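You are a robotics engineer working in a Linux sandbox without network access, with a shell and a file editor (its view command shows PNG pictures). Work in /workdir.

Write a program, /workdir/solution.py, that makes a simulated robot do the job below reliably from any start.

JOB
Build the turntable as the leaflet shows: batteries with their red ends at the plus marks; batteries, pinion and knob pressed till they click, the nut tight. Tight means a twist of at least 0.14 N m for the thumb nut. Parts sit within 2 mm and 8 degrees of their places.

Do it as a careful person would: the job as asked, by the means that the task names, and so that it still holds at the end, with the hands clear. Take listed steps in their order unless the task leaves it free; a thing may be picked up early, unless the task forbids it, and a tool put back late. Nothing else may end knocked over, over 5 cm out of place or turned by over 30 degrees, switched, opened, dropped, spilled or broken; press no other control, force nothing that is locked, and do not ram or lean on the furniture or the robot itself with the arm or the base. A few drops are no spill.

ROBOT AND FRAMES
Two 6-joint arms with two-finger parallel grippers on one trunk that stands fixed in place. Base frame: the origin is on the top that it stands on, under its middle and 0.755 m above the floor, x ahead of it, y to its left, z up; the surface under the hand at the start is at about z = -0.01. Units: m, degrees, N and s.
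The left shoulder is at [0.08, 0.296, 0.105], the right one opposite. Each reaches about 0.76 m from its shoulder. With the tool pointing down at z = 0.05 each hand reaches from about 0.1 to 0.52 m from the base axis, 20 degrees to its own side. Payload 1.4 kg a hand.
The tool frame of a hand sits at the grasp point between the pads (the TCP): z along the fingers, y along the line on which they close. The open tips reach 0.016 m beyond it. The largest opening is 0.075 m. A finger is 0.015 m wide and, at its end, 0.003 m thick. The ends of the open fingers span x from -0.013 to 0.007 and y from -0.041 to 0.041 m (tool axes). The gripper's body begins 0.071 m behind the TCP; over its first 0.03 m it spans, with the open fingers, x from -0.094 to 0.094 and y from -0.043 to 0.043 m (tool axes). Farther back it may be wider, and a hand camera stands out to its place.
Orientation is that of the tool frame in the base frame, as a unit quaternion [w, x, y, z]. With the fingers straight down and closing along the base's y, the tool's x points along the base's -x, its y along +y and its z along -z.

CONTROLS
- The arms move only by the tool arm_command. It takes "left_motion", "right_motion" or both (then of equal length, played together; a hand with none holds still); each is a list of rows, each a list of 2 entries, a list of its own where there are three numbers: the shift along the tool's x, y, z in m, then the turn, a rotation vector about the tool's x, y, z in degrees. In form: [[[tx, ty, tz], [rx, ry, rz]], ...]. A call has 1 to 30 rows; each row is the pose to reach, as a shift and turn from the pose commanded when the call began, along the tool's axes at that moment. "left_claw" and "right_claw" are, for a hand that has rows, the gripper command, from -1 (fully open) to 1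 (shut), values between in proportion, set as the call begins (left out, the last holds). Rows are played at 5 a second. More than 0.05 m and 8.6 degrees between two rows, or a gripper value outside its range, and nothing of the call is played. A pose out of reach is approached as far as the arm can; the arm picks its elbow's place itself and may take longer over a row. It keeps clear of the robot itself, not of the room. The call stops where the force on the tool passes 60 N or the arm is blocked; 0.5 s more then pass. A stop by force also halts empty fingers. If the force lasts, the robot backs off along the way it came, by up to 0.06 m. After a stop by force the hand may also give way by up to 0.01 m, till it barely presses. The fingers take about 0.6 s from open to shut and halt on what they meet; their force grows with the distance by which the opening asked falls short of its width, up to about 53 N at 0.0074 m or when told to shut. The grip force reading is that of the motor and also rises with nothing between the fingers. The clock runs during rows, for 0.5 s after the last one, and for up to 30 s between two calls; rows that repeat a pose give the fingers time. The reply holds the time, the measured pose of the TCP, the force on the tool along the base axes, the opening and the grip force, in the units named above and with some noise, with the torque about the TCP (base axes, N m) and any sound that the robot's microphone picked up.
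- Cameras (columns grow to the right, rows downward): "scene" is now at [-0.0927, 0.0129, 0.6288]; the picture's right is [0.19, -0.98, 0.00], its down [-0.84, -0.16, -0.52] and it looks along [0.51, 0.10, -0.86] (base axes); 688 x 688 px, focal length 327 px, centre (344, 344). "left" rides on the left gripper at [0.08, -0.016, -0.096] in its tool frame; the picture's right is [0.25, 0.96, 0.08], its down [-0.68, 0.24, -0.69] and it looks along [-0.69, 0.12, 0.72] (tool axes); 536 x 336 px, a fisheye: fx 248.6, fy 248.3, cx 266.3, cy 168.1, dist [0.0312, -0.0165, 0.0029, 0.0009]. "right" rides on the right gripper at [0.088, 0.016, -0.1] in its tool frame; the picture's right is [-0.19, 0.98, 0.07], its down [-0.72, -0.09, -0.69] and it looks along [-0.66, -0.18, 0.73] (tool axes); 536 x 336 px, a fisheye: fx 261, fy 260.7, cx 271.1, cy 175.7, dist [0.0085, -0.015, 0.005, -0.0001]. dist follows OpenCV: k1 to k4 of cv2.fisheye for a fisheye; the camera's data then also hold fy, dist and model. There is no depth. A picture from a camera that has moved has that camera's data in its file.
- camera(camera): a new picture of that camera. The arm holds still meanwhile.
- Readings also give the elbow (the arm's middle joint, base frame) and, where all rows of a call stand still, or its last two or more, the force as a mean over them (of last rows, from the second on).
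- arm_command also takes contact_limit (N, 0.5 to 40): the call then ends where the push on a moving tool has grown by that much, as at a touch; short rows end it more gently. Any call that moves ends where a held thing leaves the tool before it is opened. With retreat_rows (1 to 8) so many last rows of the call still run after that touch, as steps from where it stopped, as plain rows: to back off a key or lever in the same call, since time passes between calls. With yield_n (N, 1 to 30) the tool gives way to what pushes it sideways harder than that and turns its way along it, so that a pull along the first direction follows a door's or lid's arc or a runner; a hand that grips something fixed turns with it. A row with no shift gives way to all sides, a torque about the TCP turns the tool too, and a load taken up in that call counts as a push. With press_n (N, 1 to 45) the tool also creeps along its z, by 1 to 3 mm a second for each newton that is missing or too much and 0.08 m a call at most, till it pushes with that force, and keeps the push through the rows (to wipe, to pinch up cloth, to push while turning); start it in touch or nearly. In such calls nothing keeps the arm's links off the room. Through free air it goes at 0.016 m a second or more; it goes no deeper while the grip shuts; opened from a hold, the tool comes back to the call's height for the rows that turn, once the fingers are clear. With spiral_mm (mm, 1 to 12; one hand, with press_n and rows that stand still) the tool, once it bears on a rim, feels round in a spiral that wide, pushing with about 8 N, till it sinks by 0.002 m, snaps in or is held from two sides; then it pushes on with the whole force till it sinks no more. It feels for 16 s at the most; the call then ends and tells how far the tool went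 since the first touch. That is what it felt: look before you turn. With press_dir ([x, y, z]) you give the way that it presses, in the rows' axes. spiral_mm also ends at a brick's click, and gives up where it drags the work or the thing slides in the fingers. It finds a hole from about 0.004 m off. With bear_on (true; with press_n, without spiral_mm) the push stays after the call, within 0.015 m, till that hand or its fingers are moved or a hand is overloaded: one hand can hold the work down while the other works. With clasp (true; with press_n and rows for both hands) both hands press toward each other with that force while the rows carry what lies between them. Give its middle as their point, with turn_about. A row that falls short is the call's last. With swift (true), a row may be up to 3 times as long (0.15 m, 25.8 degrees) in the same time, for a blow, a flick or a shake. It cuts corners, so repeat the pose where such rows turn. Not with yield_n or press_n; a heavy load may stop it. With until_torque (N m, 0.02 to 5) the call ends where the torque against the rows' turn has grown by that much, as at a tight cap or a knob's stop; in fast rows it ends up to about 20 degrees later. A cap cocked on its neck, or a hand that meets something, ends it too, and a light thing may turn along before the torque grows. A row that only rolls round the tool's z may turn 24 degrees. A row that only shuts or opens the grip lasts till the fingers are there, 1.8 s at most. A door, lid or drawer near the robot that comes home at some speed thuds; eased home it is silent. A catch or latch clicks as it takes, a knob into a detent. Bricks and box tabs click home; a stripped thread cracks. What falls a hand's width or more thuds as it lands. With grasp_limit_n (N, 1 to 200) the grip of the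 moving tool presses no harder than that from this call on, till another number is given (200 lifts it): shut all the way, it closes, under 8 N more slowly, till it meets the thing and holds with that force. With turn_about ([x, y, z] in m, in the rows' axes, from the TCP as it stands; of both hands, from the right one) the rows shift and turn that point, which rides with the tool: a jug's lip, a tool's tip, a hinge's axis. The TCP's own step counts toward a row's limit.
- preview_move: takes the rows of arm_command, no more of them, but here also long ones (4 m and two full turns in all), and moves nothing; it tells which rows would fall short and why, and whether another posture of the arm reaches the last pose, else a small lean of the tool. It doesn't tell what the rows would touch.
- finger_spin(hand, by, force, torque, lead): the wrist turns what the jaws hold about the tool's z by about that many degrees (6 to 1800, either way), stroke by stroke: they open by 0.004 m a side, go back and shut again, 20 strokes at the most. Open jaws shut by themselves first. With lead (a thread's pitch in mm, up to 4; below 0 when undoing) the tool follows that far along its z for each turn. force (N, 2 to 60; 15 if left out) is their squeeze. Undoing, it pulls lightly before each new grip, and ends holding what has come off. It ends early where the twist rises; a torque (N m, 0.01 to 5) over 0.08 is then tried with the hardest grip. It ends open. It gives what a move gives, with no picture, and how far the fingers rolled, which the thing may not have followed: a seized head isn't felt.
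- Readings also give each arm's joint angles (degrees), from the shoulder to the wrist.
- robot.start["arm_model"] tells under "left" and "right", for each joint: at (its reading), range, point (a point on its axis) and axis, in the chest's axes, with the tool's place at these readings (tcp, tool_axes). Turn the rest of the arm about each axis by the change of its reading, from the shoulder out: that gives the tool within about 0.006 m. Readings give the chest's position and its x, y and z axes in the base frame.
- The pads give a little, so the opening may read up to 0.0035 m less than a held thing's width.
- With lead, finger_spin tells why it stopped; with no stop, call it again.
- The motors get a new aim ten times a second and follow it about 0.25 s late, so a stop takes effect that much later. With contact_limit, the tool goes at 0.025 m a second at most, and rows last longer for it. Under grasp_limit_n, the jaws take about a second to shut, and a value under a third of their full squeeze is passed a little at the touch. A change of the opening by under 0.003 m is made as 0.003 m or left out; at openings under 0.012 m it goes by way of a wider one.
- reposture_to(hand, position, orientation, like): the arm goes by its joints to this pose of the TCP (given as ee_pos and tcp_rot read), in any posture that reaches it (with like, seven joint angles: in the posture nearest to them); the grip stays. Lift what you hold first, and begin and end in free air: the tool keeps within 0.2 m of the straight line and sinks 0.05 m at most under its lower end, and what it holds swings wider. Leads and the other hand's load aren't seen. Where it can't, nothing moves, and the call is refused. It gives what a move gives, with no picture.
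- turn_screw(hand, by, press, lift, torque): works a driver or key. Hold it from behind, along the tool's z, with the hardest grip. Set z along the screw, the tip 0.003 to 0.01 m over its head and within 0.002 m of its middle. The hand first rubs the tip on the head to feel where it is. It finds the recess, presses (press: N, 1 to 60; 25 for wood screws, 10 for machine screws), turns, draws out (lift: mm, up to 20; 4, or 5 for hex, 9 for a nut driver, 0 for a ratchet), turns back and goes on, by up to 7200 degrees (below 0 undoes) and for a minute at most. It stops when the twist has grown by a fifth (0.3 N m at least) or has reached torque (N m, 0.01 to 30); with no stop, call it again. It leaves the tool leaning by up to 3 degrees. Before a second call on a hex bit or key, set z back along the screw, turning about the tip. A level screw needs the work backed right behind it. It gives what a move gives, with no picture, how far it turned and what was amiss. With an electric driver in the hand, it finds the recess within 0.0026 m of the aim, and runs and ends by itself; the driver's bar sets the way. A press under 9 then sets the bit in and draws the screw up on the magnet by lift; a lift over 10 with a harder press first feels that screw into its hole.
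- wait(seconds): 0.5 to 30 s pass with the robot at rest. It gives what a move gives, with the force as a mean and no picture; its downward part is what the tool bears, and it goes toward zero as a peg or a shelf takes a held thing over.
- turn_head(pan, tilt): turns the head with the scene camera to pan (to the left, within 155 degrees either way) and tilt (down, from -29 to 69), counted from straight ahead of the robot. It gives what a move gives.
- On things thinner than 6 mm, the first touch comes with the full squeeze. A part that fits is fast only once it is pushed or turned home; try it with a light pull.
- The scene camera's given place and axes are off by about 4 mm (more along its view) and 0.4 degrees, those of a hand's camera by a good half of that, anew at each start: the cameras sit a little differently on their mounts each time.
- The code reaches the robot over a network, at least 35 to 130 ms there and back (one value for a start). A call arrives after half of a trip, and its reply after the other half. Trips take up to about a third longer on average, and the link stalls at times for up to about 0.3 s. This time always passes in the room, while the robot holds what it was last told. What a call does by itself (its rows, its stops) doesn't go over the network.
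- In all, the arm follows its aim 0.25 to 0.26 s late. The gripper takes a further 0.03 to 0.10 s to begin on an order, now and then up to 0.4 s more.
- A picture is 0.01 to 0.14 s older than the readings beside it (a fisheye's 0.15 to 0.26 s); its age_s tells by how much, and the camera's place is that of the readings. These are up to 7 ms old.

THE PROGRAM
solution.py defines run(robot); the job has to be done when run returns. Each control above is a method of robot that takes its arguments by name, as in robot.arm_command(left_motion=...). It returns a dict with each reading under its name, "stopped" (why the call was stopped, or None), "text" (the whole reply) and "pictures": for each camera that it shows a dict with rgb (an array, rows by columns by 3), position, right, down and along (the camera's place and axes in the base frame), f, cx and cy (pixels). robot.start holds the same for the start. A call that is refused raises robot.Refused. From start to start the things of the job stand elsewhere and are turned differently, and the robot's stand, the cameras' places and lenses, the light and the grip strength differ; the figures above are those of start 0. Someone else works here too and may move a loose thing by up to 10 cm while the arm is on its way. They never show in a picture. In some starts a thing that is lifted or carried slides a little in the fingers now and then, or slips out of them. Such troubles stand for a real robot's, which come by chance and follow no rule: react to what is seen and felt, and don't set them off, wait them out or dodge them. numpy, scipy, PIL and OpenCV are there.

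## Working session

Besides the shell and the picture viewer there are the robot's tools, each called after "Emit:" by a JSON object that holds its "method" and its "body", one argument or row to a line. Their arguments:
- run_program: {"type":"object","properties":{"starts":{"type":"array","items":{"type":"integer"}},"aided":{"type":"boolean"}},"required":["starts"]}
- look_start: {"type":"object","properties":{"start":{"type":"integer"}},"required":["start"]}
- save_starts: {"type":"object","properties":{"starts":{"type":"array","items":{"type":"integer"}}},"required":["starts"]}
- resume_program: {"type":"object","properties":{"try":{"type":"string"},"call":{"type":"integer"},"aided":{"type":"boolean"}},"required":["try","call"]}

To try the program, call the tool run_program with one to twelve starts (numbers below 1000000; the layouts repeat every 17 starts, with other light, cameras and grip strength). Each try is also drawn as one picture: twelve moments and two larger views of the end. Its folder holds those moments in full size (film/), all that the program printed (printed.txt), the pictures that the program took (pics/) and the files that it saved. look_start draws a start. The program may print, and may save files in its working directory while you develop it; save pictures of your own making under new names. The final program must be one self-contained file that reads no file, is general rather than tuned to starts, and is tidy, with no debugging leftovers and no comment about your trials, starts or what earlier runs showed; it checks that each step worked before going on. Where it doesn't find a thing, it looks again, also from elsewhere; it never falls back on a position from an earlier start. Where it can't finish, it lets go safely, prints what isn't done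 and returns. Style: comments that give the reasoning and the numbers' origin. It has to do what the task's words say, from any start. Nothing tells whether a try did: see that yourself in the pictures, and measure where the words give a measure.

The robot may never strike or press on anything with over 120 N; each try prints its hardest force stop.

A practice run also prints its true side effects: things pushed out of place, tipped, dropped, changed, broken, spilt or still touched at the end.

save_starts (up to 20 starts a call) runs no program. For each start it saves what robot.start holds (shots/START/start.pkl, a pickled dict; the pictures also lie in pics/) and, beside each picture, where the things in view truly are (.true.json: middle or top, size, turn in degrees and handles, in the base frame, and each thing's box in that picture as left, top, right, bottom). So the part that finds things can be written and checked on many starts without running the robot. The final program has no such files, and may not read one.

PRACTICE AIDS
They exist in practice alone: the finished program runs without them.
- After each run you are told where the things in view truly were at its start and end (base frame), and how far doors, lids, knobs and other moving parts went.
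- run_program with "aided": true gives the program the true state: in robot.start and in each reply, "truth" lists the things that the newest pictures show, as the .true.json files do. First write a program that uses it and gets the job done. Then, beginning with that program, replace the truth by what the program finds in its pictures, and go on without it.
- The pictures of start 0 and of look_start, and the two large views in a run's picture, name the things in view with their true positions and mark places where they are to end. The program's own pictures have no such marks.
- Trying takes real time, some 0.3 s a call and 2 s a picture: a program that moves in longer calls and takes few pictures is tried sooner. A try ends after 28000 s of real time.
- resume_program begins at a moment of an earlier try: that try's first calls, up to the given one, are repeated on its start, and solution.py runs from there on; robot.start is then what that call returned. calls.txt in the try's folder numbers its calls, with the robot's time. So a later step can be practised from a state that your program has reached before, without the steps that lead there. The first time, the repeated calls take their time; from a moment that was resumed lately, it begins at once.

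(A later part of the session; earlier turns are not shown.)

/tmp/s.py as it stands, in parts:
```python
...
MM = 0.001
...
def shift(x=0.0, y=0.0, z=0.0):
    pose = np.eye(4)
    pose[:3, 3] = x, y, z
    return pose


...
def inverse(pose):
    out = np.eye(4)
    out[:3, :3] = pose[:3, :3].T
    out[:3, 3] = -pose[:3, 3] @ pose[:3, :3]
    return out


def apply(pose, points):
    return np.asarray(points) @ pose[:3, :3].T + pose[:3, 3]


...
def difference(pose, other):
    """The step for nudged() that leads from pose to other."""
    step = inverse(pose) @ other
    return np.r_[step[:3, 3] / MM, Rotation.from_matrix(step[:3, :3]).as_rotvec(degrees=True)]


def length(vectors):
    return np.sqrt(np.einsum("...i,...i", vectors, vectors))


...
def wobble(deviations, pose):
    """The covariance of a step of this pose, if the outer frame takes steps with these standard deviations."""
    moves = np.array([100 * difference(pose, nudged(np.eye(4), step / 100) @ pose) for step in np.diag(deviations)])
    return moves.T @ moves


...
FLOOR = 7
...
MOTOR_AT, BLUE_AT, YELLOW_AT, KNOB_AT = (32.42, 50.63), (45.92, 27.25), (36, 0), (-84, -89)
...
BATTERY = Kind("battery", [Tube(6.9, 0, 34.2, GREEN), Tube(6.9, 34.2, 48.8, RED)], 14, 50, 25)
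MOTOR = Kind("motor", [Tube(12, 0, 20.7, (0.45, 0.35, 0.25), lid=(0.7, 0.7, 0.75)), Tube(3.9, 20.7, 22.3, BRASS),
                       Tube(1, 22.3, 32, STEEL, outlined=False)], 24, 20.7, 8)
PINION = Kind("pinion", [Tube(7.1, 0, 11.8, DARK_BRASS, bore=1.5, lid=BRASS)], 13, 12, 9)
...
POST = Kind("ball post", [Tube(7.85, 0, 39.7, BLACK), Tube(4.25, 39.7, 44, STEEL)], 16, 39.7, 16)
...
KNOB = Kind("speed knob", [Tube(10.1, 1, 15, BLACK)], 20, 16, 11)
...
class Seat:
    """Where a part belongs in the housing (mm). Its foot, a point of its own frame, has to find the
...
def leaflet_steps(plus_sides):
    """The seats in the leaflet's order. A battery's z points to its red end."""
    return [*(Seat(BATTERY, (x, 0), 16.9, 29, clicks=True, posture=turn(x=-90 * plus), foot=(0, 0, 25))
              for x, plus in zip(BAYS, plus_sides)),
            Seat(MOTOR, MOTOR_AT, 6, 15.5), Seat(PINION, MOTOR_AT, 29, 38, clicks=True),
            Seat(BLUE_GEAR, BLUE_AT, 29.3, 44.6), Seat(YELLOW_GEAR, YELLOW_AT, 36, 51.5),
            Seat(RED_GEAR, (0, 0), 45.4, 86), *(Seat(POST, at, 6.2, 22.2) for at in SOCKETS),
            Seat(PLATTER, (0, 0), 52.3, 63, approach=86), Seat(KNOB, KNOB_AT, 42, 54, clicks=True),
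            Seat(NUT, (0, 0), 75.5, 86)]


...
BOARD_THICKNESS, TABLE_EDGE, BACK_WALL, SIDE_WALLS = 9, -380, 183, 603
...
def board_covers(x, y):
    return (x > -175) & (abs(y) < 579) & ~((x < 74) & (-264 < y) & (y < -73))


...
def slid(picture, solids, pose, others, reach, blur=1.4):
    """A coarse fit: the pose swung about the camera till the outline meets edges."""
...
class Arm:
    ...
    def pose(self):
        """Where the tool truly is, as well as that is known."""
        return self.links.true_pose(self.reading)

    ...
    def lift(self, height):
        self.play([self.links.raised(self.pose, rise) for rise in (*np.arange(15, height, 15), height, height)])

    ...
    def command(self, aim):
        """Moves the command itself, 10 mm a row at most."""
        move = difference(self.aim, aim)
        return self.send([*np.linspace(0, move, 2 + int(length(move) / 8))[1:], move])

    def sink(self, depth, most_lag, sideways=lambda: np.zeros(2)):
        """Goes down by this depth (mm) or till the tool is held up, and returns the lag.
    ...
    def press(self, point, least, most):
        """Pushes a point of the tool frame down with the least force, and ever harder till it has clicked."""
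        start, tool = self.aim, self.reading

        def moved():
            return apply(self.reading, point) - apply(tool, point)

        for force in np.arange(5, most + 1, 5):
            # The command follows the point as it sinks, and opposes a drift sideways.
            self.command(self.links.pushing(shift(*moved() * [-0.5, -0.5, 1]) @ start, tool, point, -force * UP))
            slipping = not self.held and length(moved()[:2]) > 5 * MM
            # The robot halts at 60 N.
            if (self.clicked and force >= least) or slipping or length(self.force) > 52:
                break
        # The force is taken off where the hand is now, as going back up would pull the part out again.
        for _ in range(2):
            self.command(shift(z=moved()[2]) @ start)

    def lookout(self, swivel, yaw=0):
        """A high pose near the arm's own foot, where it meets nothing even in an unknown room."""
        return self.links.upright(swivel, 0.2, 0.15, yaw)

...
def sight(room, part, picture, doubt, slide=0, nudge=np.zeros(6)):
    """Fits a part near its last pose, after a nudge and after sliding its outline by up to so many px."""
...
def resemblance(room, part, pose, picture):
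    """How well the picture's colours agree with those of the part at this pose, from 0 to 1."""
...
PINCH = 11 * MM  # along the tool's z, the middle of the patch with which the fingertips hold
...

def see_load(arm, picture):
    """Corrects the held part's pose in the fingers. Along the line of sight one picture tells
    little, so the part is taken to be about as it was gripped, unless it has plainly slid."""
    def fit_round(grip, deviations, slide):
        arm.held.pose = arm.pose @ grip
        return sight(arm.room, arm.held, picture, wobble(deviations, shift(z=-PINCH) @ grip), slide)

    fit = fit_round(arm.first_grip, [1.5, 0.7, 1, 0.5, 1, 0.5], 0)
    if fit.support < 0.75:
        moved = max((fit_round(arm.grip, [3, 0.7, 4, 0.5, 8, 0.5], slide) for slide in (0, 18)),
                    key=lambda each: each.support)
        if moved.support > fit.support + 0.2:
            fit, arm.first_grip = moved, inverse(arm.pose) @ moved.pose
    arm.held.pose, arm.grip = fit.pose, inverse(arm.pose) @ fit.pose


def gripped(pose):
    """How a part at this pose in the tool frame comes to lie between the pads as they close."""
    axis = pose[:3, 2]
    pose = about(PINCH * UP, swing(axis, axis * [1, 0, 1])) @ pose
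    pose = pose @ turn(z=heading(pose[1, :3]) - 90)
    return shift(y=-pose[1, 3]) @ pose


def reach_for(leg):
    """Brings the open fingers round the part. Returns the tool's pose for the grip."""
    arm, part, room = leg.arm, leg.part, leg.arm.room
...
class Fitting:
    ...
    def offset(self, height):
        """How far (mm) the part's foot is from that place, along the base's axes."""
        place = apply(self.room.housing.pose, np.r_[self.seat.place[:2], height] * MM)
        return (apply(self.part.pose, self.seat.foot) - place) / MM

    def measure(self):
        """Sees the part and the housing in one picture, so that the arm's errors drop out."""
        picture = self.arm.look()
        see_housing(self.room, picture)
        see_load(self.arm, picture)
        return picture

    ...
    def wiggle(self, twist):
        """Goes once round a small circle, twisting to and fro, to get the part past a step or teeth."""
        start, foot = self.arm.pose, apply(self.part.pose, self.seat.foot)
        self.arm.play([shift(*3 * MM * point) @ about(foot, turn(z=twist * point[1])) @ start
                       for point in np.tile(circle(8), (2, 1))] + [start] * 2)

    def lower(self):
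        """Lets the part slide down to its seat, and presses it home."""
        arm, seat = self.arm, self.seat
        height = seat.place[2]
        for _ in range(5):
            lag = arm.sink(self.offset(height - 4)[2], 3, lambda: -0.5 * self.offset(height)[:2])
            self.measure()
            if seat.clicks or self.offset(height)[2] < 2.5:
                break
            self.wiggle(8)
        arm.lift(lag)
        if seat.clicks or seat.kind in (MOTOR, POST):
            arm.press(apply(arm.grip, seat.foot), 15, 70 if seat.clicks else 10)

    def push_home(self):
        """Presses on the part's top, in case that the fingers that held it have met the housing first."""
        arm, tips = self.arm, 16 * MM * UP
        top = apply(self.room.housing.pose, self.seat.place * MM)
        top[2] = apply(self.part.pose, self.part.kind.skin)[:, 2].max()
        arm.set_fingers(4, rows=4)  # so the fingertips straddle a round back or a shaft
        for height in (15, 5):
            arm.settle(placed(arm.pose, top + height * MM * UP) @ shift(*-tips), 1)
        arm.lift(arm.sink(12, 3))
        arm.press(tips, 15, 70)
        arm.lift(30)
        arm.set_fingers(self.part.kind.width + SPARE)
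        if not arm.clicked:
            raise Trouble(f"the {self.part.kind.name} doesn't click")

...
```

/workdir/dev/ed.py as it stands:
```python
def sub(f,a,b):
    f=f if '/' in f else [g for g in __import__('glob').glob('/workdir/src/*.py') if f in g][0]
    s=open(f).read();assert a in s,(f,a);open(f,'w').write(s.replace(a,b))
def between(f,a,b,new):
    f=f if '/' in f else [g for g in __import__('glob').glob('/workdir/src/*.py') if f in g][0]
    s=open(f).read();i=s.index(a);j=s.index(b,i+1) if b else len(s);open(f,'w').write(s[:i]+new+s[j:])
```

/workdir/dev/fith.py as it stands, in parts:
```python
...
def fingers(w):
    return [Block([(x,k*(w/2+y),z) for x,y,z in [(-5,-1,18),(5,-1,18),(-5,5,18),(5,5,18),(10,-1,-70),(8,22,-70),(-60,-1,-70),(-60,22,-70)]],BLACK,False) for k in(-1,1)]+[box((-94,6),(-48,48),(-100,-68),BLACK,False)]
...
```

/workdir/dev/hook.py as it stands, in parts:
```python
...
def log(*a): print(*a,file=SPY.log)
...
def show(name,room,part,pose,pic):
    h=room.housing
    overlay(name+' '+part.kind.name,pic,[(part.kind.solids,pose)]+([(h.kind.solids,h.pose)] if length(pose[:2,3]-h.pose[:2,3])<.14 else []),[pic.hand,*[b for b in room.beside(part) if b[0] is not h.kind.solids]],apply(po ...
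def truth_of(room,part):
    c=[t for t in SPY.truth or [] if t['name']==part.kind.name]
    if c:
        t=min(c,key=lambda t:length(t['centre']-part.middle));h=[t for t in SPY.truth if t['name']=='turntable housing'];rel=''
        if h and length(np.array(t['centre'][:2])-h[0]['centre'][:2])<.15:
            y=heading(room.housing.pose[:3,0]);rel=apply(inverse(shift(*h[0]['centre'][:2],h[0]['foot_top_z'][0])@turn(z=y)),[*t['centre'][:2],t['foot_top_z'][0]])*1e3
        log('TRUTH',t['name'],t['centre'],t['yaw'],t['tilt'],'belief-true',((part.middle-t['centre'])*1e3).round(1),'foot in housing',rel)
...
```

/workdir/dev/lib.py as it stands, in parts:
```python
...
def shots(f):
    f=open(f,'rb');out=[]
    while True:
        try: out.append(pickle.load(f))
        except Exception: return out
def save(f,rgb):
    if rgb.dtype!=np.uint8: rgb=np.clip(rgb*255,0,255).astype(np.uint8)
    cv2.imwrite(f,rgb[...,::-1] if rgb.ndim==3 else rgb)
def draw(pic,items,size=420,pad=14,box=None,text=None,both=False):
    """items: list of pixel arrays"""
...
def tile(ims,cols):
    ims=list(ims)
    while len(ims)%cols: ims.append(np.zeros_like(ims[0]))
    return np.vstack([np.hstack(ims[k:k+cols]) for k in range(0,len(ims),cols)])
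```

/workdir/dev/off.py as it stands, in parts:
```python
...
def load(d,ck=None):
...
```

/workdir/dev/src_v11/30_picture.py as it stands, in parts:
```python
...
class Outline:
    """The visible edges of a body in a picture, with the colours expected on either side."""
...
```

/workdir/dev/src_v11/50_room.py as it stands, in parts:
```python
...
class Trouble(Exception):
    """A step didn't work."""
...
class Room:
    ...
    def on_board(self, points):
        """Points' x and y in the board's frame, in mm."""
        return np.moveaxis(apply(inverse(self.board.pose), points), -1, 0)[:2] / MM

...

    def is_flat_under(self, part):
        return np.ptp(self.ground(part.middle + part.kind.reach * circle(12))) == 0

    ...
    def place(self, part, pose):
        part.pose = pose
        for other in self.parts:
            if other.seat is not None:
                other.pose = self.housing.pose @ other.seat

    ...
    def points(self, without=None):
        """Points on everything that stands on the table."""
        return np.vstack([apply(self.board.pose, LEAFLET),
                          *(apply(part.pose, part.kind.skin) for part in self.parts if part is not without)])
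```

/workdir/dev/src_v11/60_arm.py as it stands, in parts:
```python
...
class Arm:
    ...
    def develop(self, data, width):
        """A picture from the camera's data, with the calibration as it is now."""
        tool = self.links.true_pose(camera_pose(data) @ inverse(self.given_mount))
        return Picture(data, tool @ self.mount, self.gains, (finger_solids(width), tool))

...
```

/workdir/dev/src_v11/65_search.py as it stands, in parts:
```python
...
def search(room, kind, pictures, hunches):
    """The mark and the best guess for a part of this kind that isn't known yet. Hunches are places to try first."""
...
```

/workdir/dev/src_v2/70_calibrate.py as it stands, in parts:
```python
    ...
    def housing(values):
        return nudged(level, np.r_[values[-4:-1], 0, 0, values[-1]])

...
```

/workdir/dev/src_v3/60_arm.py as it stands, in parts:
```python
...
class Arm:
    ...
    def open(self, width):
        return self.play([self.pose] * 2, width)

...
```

```bash
cd /workdir; python - <<'E'
import re,glob,numpy as np,collections
D=collections.defaultdict(list)
for f in sorted(glob.glob('runs/04[6-9]_*/log.txt')+glob.glob('runs/05*/log.txt')):
    kind=None;last=None;n=0
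    for l in open(f):
        if l.startswith('  #'): n=l.split()[0]
        if l.startswith('CHECKPOINT'): kind=' '.join(l.split(' t ')[0].split()[1:-1])
        if l.startswith('LOWER'): last=np.array(re.search(r'\[(.*?)\]',l).group(1).split(),float)
        if l.startswith('PRESS') and last is not None:
            D[kind].append((*last,'True' in l,f[5:-8]+n))
for k,v in D.items():
    for c in (True,False):
        a=np.array([x[:3] for x in v if x[3]==c])
        if len(a): print(k,c,len(a),'xy',np.percentile(np.hypot(a[:,0],a[:,1]),[50,90,98,100]).round(1),'z',np.percentile(a[:,2],[0,2,10,50,90,98,100]).round(1))
    if k in('battery','pinion','speed knob'):
        for x in v:
            if not x[3] or np.hypot(*x[:2])>3 or x[2]>(7 if k=='battery' else 4): print('   ',x)
E
```

```text
battery True 112 xy [0.8 1.5 2.3 3.9] z [ 1.2  3.1  4.1  5.5  6.3  7.3 14.9]
battery False 15 xy [0.8 1.8 2.2 2.3] z [3.4 3.4 3.8 5.1 6.4 6.5 6.5]
    (np.float64(-0.18), np.float64(0.73), np.float64(7.34), True, '047_start45#391')
    (np.float64(1.4), np.float64(1.18), np.float64(14.35), True, '047_start58#1159')
    (np.float64(2.91), np.float64(2.64), np.float64(14.87), True, '047_start58#1323')
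    (np.float64(-0.25), np.float64(-0.05), np.float64(7.25), True, '050_start80#218')
    (np.float64(0.07), np.float64(0.23), np.float64(7.15), True, '050_start81#189')
    (np.float64(-0.09), np.float64(0.25), np.float64(7.09), True, '051_start166#205')
    (np.float64(0.33), np.float64(-2.08), np.float64(3.35), False, '052_start35#190')
    (np.float64(0.34), np.float64(-0.61), np.float64(3.46), False, '052_start35#266')
    (np.float64(-0.64), np.float64(-0.27), np.float64(5.78), False, '052_start35#343')
    (np.float64(0.23), np.float64(0.51), np.float64(6.53), False, '052_start36#163')
    (np.float64(0.19), np.float64(-0.62), np.float64(5.3), False, '052_start36#274')
    (np.float64(-0.43), np.float64(1.17), np.float64(5.06), False, '052_start36#345')
    (np.float64(0.59), np.float64(2.21), np.float64(4.2), False, '052_start50#190')
    (np.float64(0.64), np.float64(-0.88), np.float64(4.67), False, '052_start50#265')
    (np.float64(0.45), np.float64(-0.65), np.float64(4.91), False, '052_start50#337')
    (np.float64(0.5), np.float64(0.82), np.float64(5.08), False, '052_start67#191')
    (np.float64(-0.16), np.float64(0.22), np.float64(6.13), False, '052_start67#269')
    (np.float64(0.33), np.float64(-0.4), np.float64(4.19), False, '052_start67#342')
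    (np.float64(0.3), np.float64(0.24), np.float64(6.52), False, '052_start84#167')
    (np.float64(0.24), np.float64(-1.44), np.float64(5.18), False, '052_start84#241')
    (np.float64(0.02), np.float64(-0.84), np.float64(5.51), False, '052_start84#330')
motor False 39 xy [1.  2.  2.1 2.2] z [-1.3 -1.1 -0.7 -0.   1.4  4.7  5.2]
pinion True 34 xy [0.5 1.  1.2 1.3] z [-1.3 -1.  -0.6  0.6  1.6  2.   2.1]
pinion False 5 xy [0.4 0.6 0.7 0.7] z [0.3 0.3 0.4 0.8 3.7 4.9 5.2]
    (np.float64(0.24), np.float64(-0.29), np.float64(1.41), False, '047_start45#716')
    (np.float64(0.64), np.float64(-0.32), np.float64(0.67), False, '052_start35#442')
    (np.float64(-0.42), np.float64(-0.13), np.float64(0.26), False, '052_start36#425')
    (np.float64(0.38), np.float64(0.03), np.float64(0.8), False, '052_start50#450')
    (np.float64(-0.48), np.float64(-0.04), np.float64(5.17), False, '055_start224#480')
ball post False 150 xy [0.7 1.8 2.8 5.3] z [-2.8 -1.6 -1.   0.2  1.2  1.7  6.2]
speed knob True 32 xy [0.6 1.3 1.5 1.6] z [-0.   0.2  0.8  1.4  2.7  3.2  3.3]
speed knob False 3 xy [1.  2.3 2.5 2.6] z [0.4 0.4 0.4 0.4 2.9 3.4 3.6]
    (np.float64(0.92), np.float64(-0.08), np.float64(0.41), False, '052_start35#857')
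    (np.float64(-0.81), np.float64(-0.6), np.float64(3.55), False, '052_start36#826')
    (np.float64(1.6), np.float64(-2.01), np.float64(0.36), False, '052_start50#905')
```

```bash
cd /workdir; cat src/55_space* src/80_plan*; grep -n "ground(\|\.points(" src/*.py | cut -c1-150
```

```text
# ----------------------------------------------------------------------------
# How much space an arm has, and free ways for it.
# ----------------------------------------------------------------------------

CRAMPED = 8  # from about this cost on, an arm is likely to touch something
ARM_RADIUS, ELBOW_RADIUS = 0.036, 0.06
MAST = np.vstack([np.linspace(0 * UP, 0.15 * UP, 6), np.linspace(0.15 * UP, (-0.12, 0, 0.6), 12)])
# The fifth joint's motor stands far out from the wrist, on the side away from the shoulder.
WRIST_MOTOR = Block([(x, 32 * y, 32 * z - 74) for x in (0, 104) for y, z, _ in circle(12)], BLACK)
DARING = 12 * MM  # by which the model's gap to the trunk may be cut at need, as the robot guards that itself
# The gaps, as in Space.gaps, that a moving arm should keep: it trails and sags by up to a centimetre.
ROOMY = np.array([2, 0.02 + DARING, 0.025, 0.018])


@functools.cache
def hand_shell(width):
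    """The hand's blocks at this opening, each with the gap (m) that it should keep."""
    rail, *fingers = finger_solids(width)
    camera = Block([(x, y, z) for y in (-42, 42) for x, z in
                    ((97, -83), (113, -100), (85, -130), (-10, -130), (-10, -105))], BLACK)
    wrist = Block([(30 * x - 44, 30 * y, z) for x, y, _ in circle(10) for z in (-200, -100)], BLACK)
    # The farther from the fingertips, the less exactly the hand is steered.
    return [*zip(fingers, np.array([0, 1, 3] * 2) * MM), (rail, 4 * MM), (camera, 4 * MM), (wrist, 12 * MM)]


def short(value, enough):
    """0 while the value is enough; 1 when it is down to nothing."""
    return np.maximum(0.0, 1 - value / np.asarray(enough)) ** 2


def cheapest(options, *more_costs, limit=np.inf):
    """The total cost and the best of some (cost, option). The further costs are slow functions
    of an option, so each is only reckoned for an option that still leads."""
    queue = sorted((cost, order, 0, option) for order, (cost, option) in enumerate(options))
    while queue and queue[0][0] < limit:
        cost, order, stage, option = heapq.heappop(queue)
        if stage == len(more_costs):
            return cost, option
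        heapq.heappush(queue, (cost + more_costs[stage](option), order, stage + 1, option))
    return np.inf, None


def shortest_path(legs, more_cost, limit=np.inf):
    """The cost and the nodes of the best path from node 0 to node 1. legs(node) gives (cost, next
    node); more_cost(node, next node) is slow, and only reckoned for a leg that is about to be used."""
    order, done = itertools.count(), set()
    queue = [(0, next(order), True, [0])]
    while queue and queue[0][0] < limit:
        cost, _, checked, path = heapq.heappop(queue)
        if path[-1] in done:
            continue
        if not checked:
            heapq.heappush(queue, (cost + more_cost(*path[-2:]), next(order), True, path))
        elif path[-1] == 1:
            return cost, path
        else:
            done.add(path[-1])
            for more, node in legs(path[-1]):
                heapq.heappush(queue, (cost + more, next(order), False, [*path, node]))
    return np.inf, []


class Space:
    """Rates poses of one hand, with things standing as they do now and the other arm at rest."""

    def __init__(self, arm, without=None):
        self.arm, self.links, self.room = arm, arm.links, arm.room
        points = self.room.points(without or arm.held)
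        self.tall, self.tree = points[points[:, 2] > 0.06], KDTree(points)
        self.columns = np.ascontiguousarray(np.c_[points, np.ones(len(points))].T, np.float32)
        self.trunk = np.vstack([MAST, *arm.other.links.bones(arm.other.rest)])

    def hand_gap(self, tool, *widths):
        """The hand's least gap to things and the table at these openings, beyond what its blocks should keep."""
        shell = [entry for width in widths for entry in hand_shell(round(width))]
        gaps = [apply(tool, block.corners)[:, 2].min() - self.room.level - keep for block, keep in shell if keep]
        # Only what lies within 0.04 m of the hand's bounding box is of interest.
        x, y, z = local = np.float32(inverse(tool)[:3]) @ self.columns
        local = local[:, (abs(x) < 0.15) & (abs(y) < 0.1) & (z < 0.055)].T
        return min(gaps + [block.least_distance(local, 0.04 + keep) - keep for block, keep in shell])

    def load_gap(self, kind, pose):
        """The least gap between a carried part and things, walls or the table."""
        skin = apply(pose, kind.skin[::1 + len(kind.skin) // 600])
        return min(self.tree.query(skin, distance_upper_bound=0.04)[0].min(), self.room.wall_gaps(skin).min(),
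                   skin[:, 2].min() - self.room.level)

    def arm_gaps(self, tool, width):
        """The gaps to the robot's own trunk, and from the arm's high parts to the room."""
        _, elbow, wrist, _ = self.links.frames(self.links.joints(tool))
        blocks = [(WRIST_MOTOR, wrist), *((block, tool) for block, _ in hand_shell(round(width)))]
        outermost = np.vstack([elbow[:3, 3] + ELBOW_RADIUS * circle(16),
                               *(apply(pose, block.corners) for block, pose in blocks)])
        # The other arm rests only about where it should, so it is given a wider berth.
        column, upper_arm, forearm, _ = self.links.bones(tool)
        trunk = [(np.r_[column, upper_arm], ARM_RADIUS), (self.trunk, ARM_RADIUS + 0.025)]
        return (min(length(forearm[:, None] - self.trunk).min() - ARM_RADIUS - ELBOW_RADIUS - 0.025,
                    *(block.distance(apply(inverse(pose), bones)).min() - radius
                      for block, pose in blocks for bones, radius in trunk)),
                min(WRIST_MOTOR.least_distance(apply(inverse(wrist), self.tall), 0.1),
                    self.room.wall_gaps(outermost).min()))

    def gaps(self, tool, width):
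        """Degrees left to a joint limit, the two gaps of the arm and that of the hand."""
        to_trunk, to_room = self.arm_gaps(tool, width)
        return np.array([self.links.slack(tool), to_trunk + DARING, to_room, self.hand_gap(tool, width)])

    def cost(self, tool, *widths, enough=0.005, daring=0.0):
        """0 for a roomy pose, and more the more the gaps fall short. daring (m) is added to the trunk's gap."""
        slack = self.links.slack(tool)
        if slack < 0:
            return np.inf
        to_trunk, to_room = self.arm_gaps(tool, max(widths))
        cost = short(slack, 6) + CRAMPED * short([to_trunk + daring, to_room], 0.01 + enough) @ (1, 2)
        if cost < 4 * CRAMPED:
            gap = self.hand_gap(tool, *widths)
            cost += short(gap, (enough, 0.012)) @ (4, 0.5) + 2 * max(0, -gap / MM)
        return cost

    def refusal(self, tool, width):
        """The cost of a pose that the robot's own guard against meeting itself bars, or nearly. That
        guard works with other shapes, and steps in anywhere from 45 mm of this model's gap down."""
        spare = self.arm.spare(tool, width) if self.arm_gaps(tool, width)[0] < 0.045 else np.inf
        return 8 * short(spare, 16) if spare >= 0 else np.inf


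def waypoints(links, ends):
    """Poses by which a hand may get round things: above and beside its two ends, and half way
    out from the shoulder, where there is room to turn the wrist."""
    poses = []
    for end in ends:
        inward = unit((links.base - end[:3, 3]) * [1, 1, 0])
        poses += [links.raised(shift(*inward * reach) @ end, rise)
                  for reach in (0, 0.06, -0.06) for rise in (25, 50, 80, 120)]
        for other, (reach, height) in itertools.product(ends, ((0.2, 0.15), (0.26, 0.15), (0.26, 0.09))):
            poses.append(links.upright(links.joints(end)[0], reach, height, links.joints(other)[5]))
    return poses


def free_way(arm, target, width, share):
    """The rows of the shortest way to the target that keeps this share of the roomy gaps, if there is one."""
    space, links, ends = Space(arm), arm.links, [arm.pose, target]

    def gaps(pose):
        found = space.gaps(pose, width)
        if arm.held:
            found[3] = min(found[3], space.load_gap(arm.held.kind, pose @ arm.grip))
        return found / ROOMY

    at_ends = [gaps(end) for end in ends]
    if links.slack(target) < -1:
        return []

    def is_free(pose):
        # Near a cramped end it is enough that the gaps grow, to the full over 100 mm.
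        needed = [there + share * length(difference(end, pose)) / 100 - 0.15 for end, there in zip(ends, at_ends)]
        return (gaps(pose) >= np.minimum(share, np.minimum(*needed))).all()

    nodes = ends + waypoints(links, ends)
    # The arm's big joints move the hand much farther than those of the wrist.
    joints = np.array([links.joints(node) for node in nodes]) * [1, 1, 1, 0.5, 0.5, 0.3]
    to_go = length(joints - joints[1])

    def detours(a):
        return zip(length(joints - joints[a]) + to_go - to_go[a] + 3, range(len(nodes)))

    def blocked(a, b):
        return 0 if all(map(is_free, links.sweep(nodes[a], nodes[b], pace=0.4)[::-1])) else np.inf

    _, path = shortest_path(detours, blocked)
    # The repeated row keeps the arm from cutting the corner.
    return [row for a, b in zip(path, path[1:]) for row in (*links.sweep(nodes[a], nodes[b]), nodes[b])]


# ----------------------------------------------------------------------------
# Planning how a part gets to its seat: in one go, or by way of free spots on the
# table, where it is stood up, turned round or left for the other arm.
# ----------------------------------------------------------------------------

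PINCH = 11 * MM  # along the tool's z, the middle of the patch with which the fingertips hold
TIPS = np.array([(x, y, 16) for x in (-5, 7) for y in (-1, 1)])  # mm, but y is only a side
SPINS = np.array([turn(z=spin) for spin in range(0, 360, 6)])
HEADROOM = 10  # mm by which a hand must be able to rise straight from the table
SPARE, SPARE_IF_CRAMPED, SPARE_AT_SEAT = 14, 10, 5  # mm by which the fingers open wider than a part


def grips(kind, fine):
    """(lean, height): the hand leans about the line on which the fingers close, and they hold the
    part this high (mm) on its axis. Near the table a hand leans by little more than 45 degrees,
    so leans near 45 serve to stand a part up. The fine ones are for parts in cramped places."""
    upright, halfway = (0, 12, 18, 24, 30, 36) if fine else (0, 12, 24, 36), (43, 47, 52)
    lying = np.arange(60, 136, 7.5 if fine else 15) if kind.rolls else ()
    found = [(lean, kind.top / 2) for lean in lying]
    if kind is BATTERY:
        found += [(lean, kind.top / 2) for lean in halfway]
        found += itertools.product((*halfway, *lying) if fine else (), (8, kind.top - 8))
    else:
        for lean in upright + halfway:
            corner = 5 * np.cos(np.radians(lean)) + 7 * np.sin(np.radians(lean))
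            found.append((lean, min(kind.top - 2, kind.top - kind.depth + corner)))
    return sorted({(side * lean, height) for lean, height in found for side in (-1, 1)})


def opening_for(kind, pose, tool):
    """The least opening that lets the fingers, 22 mm broad near their tips, pass a part that may lie askew."""
    skew = np.arcsin(min(0.8, abs(pose[:3, 2] @ tool[:3, 1])))
    return kind.width / np.cos(skew) + min(22, kind.top) * np.tan(skew)


def spins_of(pose, square=False):
    """Turns about a part's axis that leave it as it was."""
    return SPINS[::len(SPINS) // 4] if square else turn(z=heading(pose[2, :3])) @ SPINS


def ground_rises(room, tools, width, margin=0):
    """How much higher (mm) tool poses have to be for the fingertips to clear the ground at this
    opening, even if they come down by the margin (mm) to one side."""
    tips = (TIPS * [1, width / 2 + 2.5, 1] * MM) @ tools[..., :3, :3].swapaxes(-1, -2) + tools[..., None, :3, 3]
    ground = room.ground(tips[..., None, :] + margin * MM * circle(4)).max(-1)
    return ((ground - tips[..., 2]) / MM + 0.5).max(-1, initial=0)


def rated(room, kind, tools):
    """(cost, tool pose) for those of some poses in which a hand can hold such a part near the ground."""
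    # Where the fingertips would meet the ground, they have to hold the part less deeply.
    rises, rolls = ground_rises(room, tools, kind.width), tools[:, 2, 1]
    tools[:, 2, 3] += rises * MM
    losses = rises / np.sqrt(1.001 - rolls ** 2)
    tilts = np.degrees(np.arccos(-tools[:, 2, 2].clip(-1, 1)))
    costs = (tilts / 20) ** 2 + (losses / 1.5) ** 2 + (rolls / 0.3) ** 2
    usable = (tilts < 57) & (losses < 4)
    return list(zip(costs[usable], tools[usable]))


def grasps(room, kind, pose, grip, skews):
    """(cost, tool pose) for the ways to hold a part at this pose with this grip. The fingers
    may come askew to the part's axis by some angles, as they turn it when they close."""
    lean, height = grip
    pinched = pose @ shift(z=height * MM) @ spins_of(pose, kind is RED_GEAR)
    # The fingers slant out toward their back, and have to fit between the clips of a battery's bay.
    hold = DOWN @ turn(y=lean) @ shift(2 * MM * (kind is BATTERY), 0, -PINCH)
    return [(cost + (skew / 15) ** 2, tool) for skew in skews
            for cost, tool in rated(room, kind, pinched @ turn(x=skew) @ hold)]


def best_grasp(space, kind, options, opening, leeway, headroom, ask=True):
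    """The cost and the pose of the best of these grasps that has room, and from which the hand can
    rise straight by the headroom (mm). opening is a function of the pose. The robot may be asked, too."""
    def cost(tool):
        if space.links.slack(shift(z=headroom * MM) @ tool) < 0:
            return np.inf
        cramp = space.cost(tool, kind.width - 2, opening(tool), daring=DARING)
        if cramp > leeway * CRAMPED:
            return np.inf
        failures = sum(length(difference(tool, other)) < 15 for other in space.room.failed)
        return (cramp + failures + (space.links.joints(tool)[5] / 150) ** 2
                + ground_rises(space.room, tool, opening(tool), margin=6) / 2)

    return cheapest(options, cost, lambda tool: ask and space.refusal(tool, opening(tool)))


def free_spots(room, arms, part):
    """Roomy places for a part: some that both arms reach well, and some near where it is."""
    kind, spots = part.kind, TABLE[::8, ::8].reshape(-1, 3)
    spots = spots[(spots[:, 0] > 0.13) & room.is_open(spots) & (room.wall_gaps(spots) > 0.13)]
    spots = spots + np.outer(room.ground(spots), UP)
    gaps = KDTree(room.points(without=part)[:, :2]).query(spots[:, :2])[0] - kind.reach
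    uneven = (room.ground(spots[:, None] + (kind.reach + 0.012) * circle(16)) != spots[:, 2:]).mean(1)
    # The platter is too big to keep off the board's edge, but also to tilt much on it.
    flaws = 8 * short(gaps, 0.06) + np.where(gaps < 0.012, np.inf, uneven * (4 if kind is PLATTER else 1000))
    reaches = np.array([length((spots - arm.links.base)[:, :2]) for arm in arms])
    chosen = []
    for costs in (flaws + (reaches.max(0) / 0.3) ** 4,
                  flaws + ((reaches.min(0) - 0.28) / 0.08) ** 2 + 4 * length(spots - part.middle)):
        for _ in range(4):
            if costs.min() < 30:
                chosen.append(spots[costs.argmin()])
                costs[length(spots - chosen[-1]) < 0.05] = np.inf
    return chosen


def stopovers(room, arms, part):
    """Poses in which a part may be put down on its way."""
    kind, turns = part.kind, []
    if kind is not BATTERY:
        turns += [turn(z=spin) for spin in ((0, 45) if kind is RED_GEAR else (0,))]
    if kind is BATTERY or part.pose[2, 2] < 0.7:
        turns += [turn(z=yaw) @ turn(y=90) for yaw in range(0, 360, 45)]
    poses = []
    for pose, spot in itertools.product(turns, free_spots(room, arms, part)):
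        lowest = apply(pose, kind.skin)[:, 2].min()
        poses.append(placed(pose, spot - np.r_[apply(pose, kind.middle)[:2], lowest]))
    return poses


class Leg:
    """One carry: the arm takes the part with this tool pose and opening, and brings it to the stop or its seat."""

    def __init__(self, part, arm, tool, opening, stop):
        self.part, self.arm, self.tool, self.opening, self.stop = part, arm, tool, opening, stop


def plan(room, arms, part, seat, leeway, limit):
    """The cost and the first leg of the best way for a part into its seat. The first arm builds."""
    kind, fine = part.kind, leeway > 1
    places = [part.pose, room.housing.pose @ seat.pose, *stopovers(room, arms, part)]
    spaces = {arm: Space(arm, without=part) for arm in arms}
    holds = set(itertools.product(range(len(arms)), grips(kind, fine)))
    # A long part that lies is turned most easily.
    skew = 20 if kind.height > 3 * kind.radius and abs(part.pose[2, 2]) < 0.7 else 10
    skews = skew * np.arange(-2, 3) if fine else (0,)

    @functools.cache
    def options(place, grip):
        found = sorted(grasps(room, kind, places[place], grip, (0,) if place else skews), key=lambda entry: entry[0])
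        # Awkward grasps are only worth a thought where there is no choice of the place.
        return [entry for entry in found if entry[0] < found[0][0] + (2 if place > 1 else 12 * leeway)]

    def least(place, grip):
        return min((cost for cost, _ in options(place, grip)), default=np.inf)

    def opening(place, tool):
        spare = SPARE_AT_SEAT if place == 1 else SPARE_IF_CRAMPED if fine and place == 0 else SPARE
        return opening_for(kind, places[place], tool) + spare

    @functools.cache
    def best(place, hold, ask):
        return best_grasp(spaces[arms[hold[0]]], kind, options(place, hold[1]), functools.partial(opening, place),
                          leeway, seat.headroom + 6 if place == 1 else HEADROOM, ask)

    # The nodes are places, by their numbers, and holds; each step joins one with the other.
    def steps_from(node):
        for other in range(1, len(places)) if node in holds else holds:
            (arm, grip), place = (node, other) if node in holds else (other, node)
            if place != 1 and length(places[place][:3, 3] - arms[arm].links.base) < (0.5 if place else 0.68):
                yield 2 + 0.3 * arm + least(place, grip), other
            elif place == 1 and arm == 0 and (kind is not BATTERY or grip[1] == kind.top / 2):
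                # A leaning hand matters most at the seat, where it has to be exact.
                yield 6 * least(place, grip), other

    def more_cost(a, b):
        hold, place = (a, b) if a in holds else (b, a)
        return best(place, hold, place == 0 and hold in asked)[0] - least(place, hold[1])

    # Asking the robot takes time, so it is only asked about the first grasp of the way that leads.
    asked = set()
    cost, path = shortest_path(steps_from, more_cost, limit)
    while path and path[1] not in asked:
        asked.add(path[1])
        cost, path = shortest_path(steps_from, more_cost, limit)
    log('plan', kind.name, part.middle * 1e3, leeway, round(cost, 1), [(n[0], *np.round(n[1]).tolist()) if n in holds else (places[n][:3, 3] * 1e3).round().tolist() for n in path])
    if not path:
        return np.inf, None
    _, tool = best(0, path[1], True)
    log('first grasp', round(_, 1), 'z', tool[:3, 2], 'y', tool[:3, 1], round(opening(0, tool)))
    return cost, Leg(part, arms[path[1][0]], tool, opening(0, tool), None if path[2] == 1 else places[path[2]])


def next_leg(room, arms, seat):
    """The first leg for the part that is easiest to bring to a seat."""
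    # Easy ways, even with a stop, cost under 14. Else a closer look at all grips is worth its time.
    for leeway, limit in ((1, 15), (1.3, np.inf), (3, np.inf)):
        best = limit, None
        for part in sorted(room.loose(seat.kind), key=lambda part: length(part.middle - room.housing.middle)):
            best = min(best, plan(room, arms, part, seat, leeway, best[0] - 1), key=lambda entry: entry[0])
        if best[1]:
            return best[1]
    # A part that no hand gets at has most likely been seen wrongly.
    raise Missing(room.loose(seat.kind)[0], "is out of both hands' reach")
src/50_room.py:55:    def ground(self, points):
src/50_room.py:60:        return np.ptp(self.ground(part.middle + part.kind.reach * circle(12))) == 0
src/50_room.py:65:        return (self.ground(skin[:, None] + 6 * MM * circle(4)).min(1) - skin[:, 2]).max()
src/55_space.py:70:        points = self.room.points(without or arm.held)
src/65_search.py:72:        places.append(place + room.ground(place) * UP)
src/65_search.py:138:    grounds = room.ground(place + kind.reach * circle(12))
src/65_search.py:188:    kind, points = part.kind, apply(inverse(part.pose), room.points())
src/65_search.py:197:    known, best = room.points(without=room.board), (0, None)
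src/65_search.py:204:        seen = from_above(pictures, images, room.ground(TABLE) + min(body.top, 2 * kind.radius) - 2 * MM)
src/80_plan.py:47:    ground = room.ground(tips[..., None, :] + margin * MM * circle(4)).max(-1)
src/80_plan.py:94:    spots = spots + np.outer(room.ground(spots), UP)
src/80_plan.py:95:    gaps = KDTree(room.points(without=part)[:, :2]).query(spots[:, :2])[0] - kind.reach
src/80_plan.py:96:    uneven = (room.ground(spots[:, None] + (kind.reach + 0.012) * circle(16)) != spots[:, 2:]).mean(1)
```

```bash
cd /workdir; python - <<'E'
import sys;sys.path.insert(0,'dev')
from ed import *
between('85_','def see_load','def gripped','''def see_load(arm, picture):
    """Corrects the held part's pose in the fingers. Along the line of sight one picture tells
    little, so the part is taken to be about as it was gripped, unless it has plainly slid."""
    room, part = arm.room, arm.held

    def fit_round(grip, deviations, slide):
        part.pose = arm.pose @ grip
        return sight(room, part, picture, wobble(deviations, shift(z=-PINCH) @ grip), slide)

    def is_the_part(other):
        # An outline that leaves the plane between the pads, or the part's colours, has caught something behind it.
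        return (abs(apply(inverse(arm.pose) @ other.pose, part.kind.middle)[1]) < 1.3 * MM
                and resemblance(room, part, other.pose, picture) > 0.7 * resemblance(room, part, fit.pose, picture))

    fit = fit_round(arm.first_grip, [1.5, 0.7, 1, 0.5, 1, 0.5], 0)
    if fit.support < 0.75:
        others = [fit_round(arm.grip, [3, 0.7, 4, 0.5, 8, 0.5], slide) for slide in (0, 18)]
        moved = max([fit, *filter(is_the_part, others)], key=lambda each: each.support)
        log('slid?', round(moved.support, 2), moved.count, difference(fit.pose, moved.pose))
        if moved.support > fit.support + 0.2:
            fit, arm.first_grip = moved, inverse(arm.pose) @ moved.pose
    part.pose, arm.grip = fit.pose, inverse(arm.pose) @ fit.pose
    log('load', part.kind.name, arm.grip[:3, 3] * 1e3, arm.grip[:3, 2], difference(arm.first_grip, arm.grip), round(fit.support, 2), fit.count); show('load', room, part, fit.pose, picture)


''')
sub('25_','Seat(PINION, MOTOR_AT, 29, 38,','Seat(PINION, MOTOR_AT, 29, 37,')
sub('25_','Seat(KNOB, KNOB_AT, 42, 54,','Seat(KNOB, KNOB_AT, 42, 52,')
between('60_','            slipping = not self.held','    def lookout','''            # Empty fingers are off a battery's back after 5 mm; a held part may settle by 6 mm.
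            slipping = length(moved()[:2]) > (8 if self.held else 5) * MM
            # The robot halts at 60 N.
            if (self.clicked and force >= least) or slipping or length(self.force) > 52:
                break
        # The force is taken off where the hand is now, as going back up would pull the part out again.
        for _ in range(2):
            self.command(shift(*moved() * [slipping, slipping, 1]) @ start)

''')
between('90_','    def lower(self)','    def push_home','''    def check_over_seat(self):
        if self.seat.clicks and not self.arm.clicked and length(self.offset(self.seat.place[2])[:2]) > 5:
            raise Trouble(f"the {self.part.kind.name} has come down beside its seat")

    def lower(self):
        """Lets the part slide down to its seat, and presses it home."""
        arm, seat = self.arm, self.seat
        height = seat.place[2]
        for _ in range(5):
            lag = arm.sink(self.offset(height - 4)[2], 3, lambda: -0.5 * self.offset(height)[:2])
            self.measure()
            log('LOWER', self.offset(height), round(lag, 1), arm.force); truth_of(self.room, self.part)
            # Before its click a battery rests on its clips, and the pinion or the knob up to 3.5 mm high.
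            if seat.kind is BATTERY or self.offset(height)[2] < (4 if seat.clicks else 2.5):
                break
            self.wiggle(8)
        arm.lift(lag)
        self.check_over_seat()
        if seat.clicks or seat.kind in (MOTOR, POST):
            arm.press(apply(arm.grip, seat.foot), 15, 70 if seat.clicks else 10)
            log('PRESS', arm.clicked)
        self.check_over_seat()

''')
between('50_','    def ground(self','    def is_flat_under','''    def in_housing(self, points):
        """Whether points lie between the housing's walls."""
        return (abs(apply(inverse(self.housing.pose), points)[..., :2]) < (97 * MM, 102 * MM)).all(-1)

    def ground(self, points):
        """The height of the bare table, the board or the housing's floor below these points."""
        heights = self.level - BOARD_THICKNESS * MM * ~board_covers(*self.on_board(points))
        if self.housing not in self.parts:
            return heights
        return np.where(self.in_housing(points), self.housing.pose[2, 3] + FLOOR * MM, heights)

''')
s=open('src/50_room.py').read()
open('src/50_room.py','w').write(s.rstrip('\n')+'''

    def off_floor(self, points):
        """These points without those of the housing's floor, as a part may have fallen onto that."""
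        return points[~self.in_housing(points) | (points[:, 2] > self.ground(points) + 2 * MM)]
''')
sub('65_','apply(inverse(part.pose), room.points())','apply(inverse(part.pose), room.off_floor(room.points()))')
sub('65_','known, best = room.points(without=room.board), (0, None)','known, best = room.off_floor(room.points(without=room.board)), (0, None)')
E
python dev/build.py /tmp/s.py; dev/lg 055_start224 505 560 150 | grep -v "^  *#.*preview" | head -50; grep -n "pinion" runs/055_start224/*.txt | grep -v log.txt | head -5; ls runs/055_start224 | head -30
```

```text
undefined set() unused set()
unused in outline {'eye'}
2372 lines
 #505 t718.9 l 3 [0.6 0.1 8.6] -> [344.1 202.6 36.2] F [-0.1, -0.4, 47.7] w 4.0 0.0 stops so far: 1
 #506 t720.0 l 3 [0.7 -0.5 8.6] -> [344.2 202.8 35.8] F [-1.4, 0.4, 52.5] w 4.0 0.1 stops so far: 1
 #507 t723.2 l 13 [6.8 3.3 -91.1] -> [346.2 203.3 43.5] F [-1.2, 0.4, 4.7] w 4.0 0.0 stops so far: 1
 #508 t724.1 l 2 [0.3 0.1 -7.7] -> [346.2 203.7 45.2] F [1.0, 0.1, 0.4] w 4.0 0.1 stops so far: 1
NOTE push_home False
 #509 t725.3 l 3 [0.3 0.2 -30.1] -> [344.9 203.8 70.8] F [0.5, -0.2, -1.0] w 4.0 0.1 stops so far: 1
 #510 t726.5 l 2 [0. 0. 0.] {'claw': 0.28} -> [345. 203.7 70.8] F [0.0, 0.1, 0.1] w 26.8 0.1 stops so far: 1
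TROUBLE the pinion doesn't click
 #511 t727.8 l 4 [0.9 0.2 -40. ] -> [345.3 204.3 109.8] F [-0.2, 0.6, -1.8] w 26.8 0.1 stops so far: 1
CHECKPOINT pinion 511 t 727.8 cpu 120 11:53:41
plan pinion [341.42 205.53 27.5 ] 1 4.9 [[341.0, 206.0, 22.0], (0, 0.0, 8.0), [345.0, 204.0, 27.0]]
first grasp 2.6 z [-0.03 0.01 -1. ] y [0.3 0.95 -0. ] 27
 #512 t730.7 l 5 [-1.9 -50.3 -11.5] {'claw': 0.28} -> [325.4 158.5 126.5] F [-0.9, 0.5, 0.8] w 26.8 0.1 stops so far: 1
NOTE refit 0.47 0.62
loose pinion [-9.14 -0.67 -2.94] [-0.9 1.61 0.24] 0.47 30 mark 0.13
TROUBLE the pinion isn't where it was
 #514 t732.5 l 4 [7.6 52.1 3.4] {'claw': -1.0} -> [335.3 207.6 121.5] F [0.8, -1.1, 0.4] w 74.4 0.1 stops so far: 1
 #516 t735.5 l 11 [-78.7 19.6 -6.3] {'claw': -1.0} -> [407.6 174.6 126.4] F [-1.8, 3.2, -1.6] w 74.4 0.0 stops so far: 1
 #518 t737.3 l 5 [33.9 -98.6 14.8] {'claw': -1.0} -> [337.5 249.8 127.7] F [1.3, -1.6, 1.6] w 74.4 0.0 stops so far: 1
 #520 t740.5 l 12 [-59.1 -69.8 -17. ] {'claw': -1.0} -> [254.2 209.8 122.6] F [0.9, 0.3, -0.3] w 74.4 0.0 stops so far: 1
 #522 t742.3 l 5 [-107.1 -35.8 -3.4] {'claw': -1.0} -> [334.6 131. 125.5] F [-2.6, 1.6, -2.2] w 74.4 0.0 stops so far: 1
FIND pinion 0 0.36 [231.39 -141.42 -4.74] [-0.99 -0.13 -0.03]
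 #524 t752.5 l 16 [261.7 184. -22.3] -> [214.9 425.2 149.3] F [0.3, -0.5, -0.1] w 74.4 0.0 stops so far: 1
 #525 t755.0 r 9 [90.5 225.9 83. ] {'claw': -1.0} -> [216.3 -114.6 72.8] F [1.5, 0.3, 0.7] w 74.4 0.0 stops so far: 1
 #527 t760.9 r 24 [-48.3 -8.9 1.5] {'claw': -1.0} -> [236.3 -159.2 68.6] F [0.3, -0.1, 0.3] w 74.4 0.1 stops so far: 1
FIND pinion 1 0.42 [427.14 -142.92 -5.32] [0.68 -0.03 0.73]
 #529 t776.3 r 17 [24.5 -177.3 -4.5] {'claw': -1.0} -> [408.8 -133.1 73.3] F [-1.5, -0.7, -0.2] w 74.4 0.1 stops so far: 1
 #531 t781.0 r 19 [-16.8 1.8 9.4] {'claw': -1.0} -> [432.9 -135.5 71.8] F [-2.0, -0.5, -0.9] w 74.4 0.2 stops so far: 1
FIND pinion 2 0.26 [-22.67 -351.31 19.68] [0. 0.04 1. ]
 #533 t794.0 r 21 [66.2 406.2 -36.3] {'claw': -1.0} -> [134.4 -412.7 125.5] F [0.7, -0.4, 0.7] w 74.4 0.2 stops so far: 1
 #535 t798.2 r 15 [-91.1 16. -27.2] {'claw': -1.0} -> [222.1 -378.8 120.3] F [0.7, 1.8, 0.0] w 74.4 0.1 stops so far: 1
 #537 t800.0 r 5 [-3. -118.5 -6. ] {'claw': -1.0} -> [337.6 -382.1 123.5] F [0.0, -0.1, 0.7] w 74.4 0.1 stops so far: 1
 #539 t801.6 r 4 [15. -75.5 3. ] {'claw': -1.0} -> [417. -384.2 128.4] F [-0.5, -0.3, 1.1] w 74.4 0.0 stops so far: 1
 #541 t807.5 r 24 [-79.9 -3.7 -29.6] {'claw': -1.0} -> [409.6 -296.3 122.6] F [-0.9, 0.2, -0.3] w 74.4 0.0 stops so far: 1
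 #543 t810.2 r 10 [58.9 -39.6 -23.6] {'claw': -1.0} -> [341.2 -279.1 124.1] F [-1.9, 0.4, -0.7] w 74.4 0.0 stops so far: 1
 #545 t812.6 r 8 [122.8 30.6 -3.7] {'claw': -1.0} -> [216.6 -262.6 125.8] F [1.3, -0.3, 1.0] w 74.4 0.2 stops so far: 1
 #547 t815.8 r 12 [185. 0.6 3.1] {'claw': -1.0} -> [90.2 -130.3 123.8] F [-0.1, -2.9, -2.1] w 74.4 0.2 stops so far: 1
 #549 t818.1 r 7 [-98. -81.8 -3.3] {'claw': -1.0} -> [214.2 -129.4 124.1] F [1.4, 0.4, 0.4] w 74.4 0.0 stops so far: 1
 #551 t819.8 r 5 [-78.1 -99.8 -1.4] {'claw': -1.0} -> [344. -133.9 126.8] F [-4.5, -2.0, -2.5] w 74.4 0.1 stops so far: 1
 #553 t824.0 r 17 [-39.9 -74.4 -2.1] {'claw': -1.0} -> [418.6 -172.8 124.7] F [1.7, 0.6, 0.3] w 74.4 0.1 stops so far: 1
 #555 t827.0 r 11 [-114.2 -157.1 -154.7] -> [252.2 -355. 145.7] F [0.7, 1.1, -1.9] w 74.4 0.0 stops so far: 1
 #556 t831.4 l 17 [96.5 -451.5 19.8] {'claw': -1.0} -> [416. 16.3 126.6] F [-0.9, 0.7, -0.7] w 74.4 0.1 stops so far: 1
 #558 t838.2 l 30 [48.5 81.9 -16.5] {'claw': -1.0} -> [322.1 1.5 122.1] F [1.6, -1.1, 0.5] w 74.4 0.1 stops so far: 1
 #559 t839.4 l 3 [-4.7 1.5 -4.5] {'claw': -1.0} -> [317.4 -3.1 122.5] F [0.9, -1.4, 0.4] w 74.4 0.1 stops so far: 1
runs/055_start224/printed.txt:2:Trying again, as the pinion doesn't click.
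runs/055_start224/printed.txt:3:Trying again, as the pinion isn't where it was.
runs/055_start224/printed.txt:4:ended Defeat("a pinion isn't to be seen")
calls.txt
ck132.pkl
ck174.pkl
ck199.pkl
ck238.pkl
ck267.pkl
ck307.pkl
ck367.pkl
ck431.pkl
ck511.pkl
film
film.png
log.txt
o0135_loose_battery.jpg
o0137_loose_battery.jpg
o0151_load_battery.jpg
o0153_load_battery.jpg
o0157_load_battery.jpg
o0161_load_battery.jpg
o0165_load_battery.jpg
o0176_loose_battery.jpg
o0178_loose_battery.jpg
o0187_load_battery.jpg
o0190_load_battery.jpg
o0199_loose_battery.jpg
o0203_loose_battery.jpg
o0205_loose_battery.jpg
o0214_load_battery.jpg
o0216_load_battery.jpg
o0221_load_battery.jpg
```

```bash
cd /workdir; cat > /tmp/t1.py <<'E'
import sys;sys.path.insert(0,'/workdir/dev')
from off import *
d='/workdir/runs/055_start224'
job=pickle.load(open(d+'/ck511.pkl','rb'));room=job.room;A={a.side:a for a in job.arms}
sh=[s for s in shots(d+'/shots.pk') if 514<=s['n']<=523]
pics=[A[s['cam']].develop(s,75) for s in sh]
p=[p for p in room.parts if p.kind is PINION][0]
room.parts.remove(p);room.missed=[p.middle]
t=time.time();m,part=search(room,PINION,pics,[]);print(m,part.middle*1e3,part.pose[:3,2],time.time()-t,apply(inverse(room.housing.pose),part.middle)*1e3)
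ims=[draw(pic,[Outline(pic,PINION.solids,part.pose).pixels],pad=90,size=430) for pic in pics[:3]]
save('/tmp/a.png',np.vstack([tile(ims,3),cv2.resize(np.hstack([s['rgb'] for s in sh[:2]]),(1290,404))]))
E
python /tmp/t1.py; tail -20 /tmp/off.log
```

```text
0.8367833262817304 [308.14 221.47  10.34] [0.02 0.01 1.  ] 1.385054349899292 [-4.62 67.39 12.45]
search pinion [307.5  222.5    4.85] 0.8367833262817304
```

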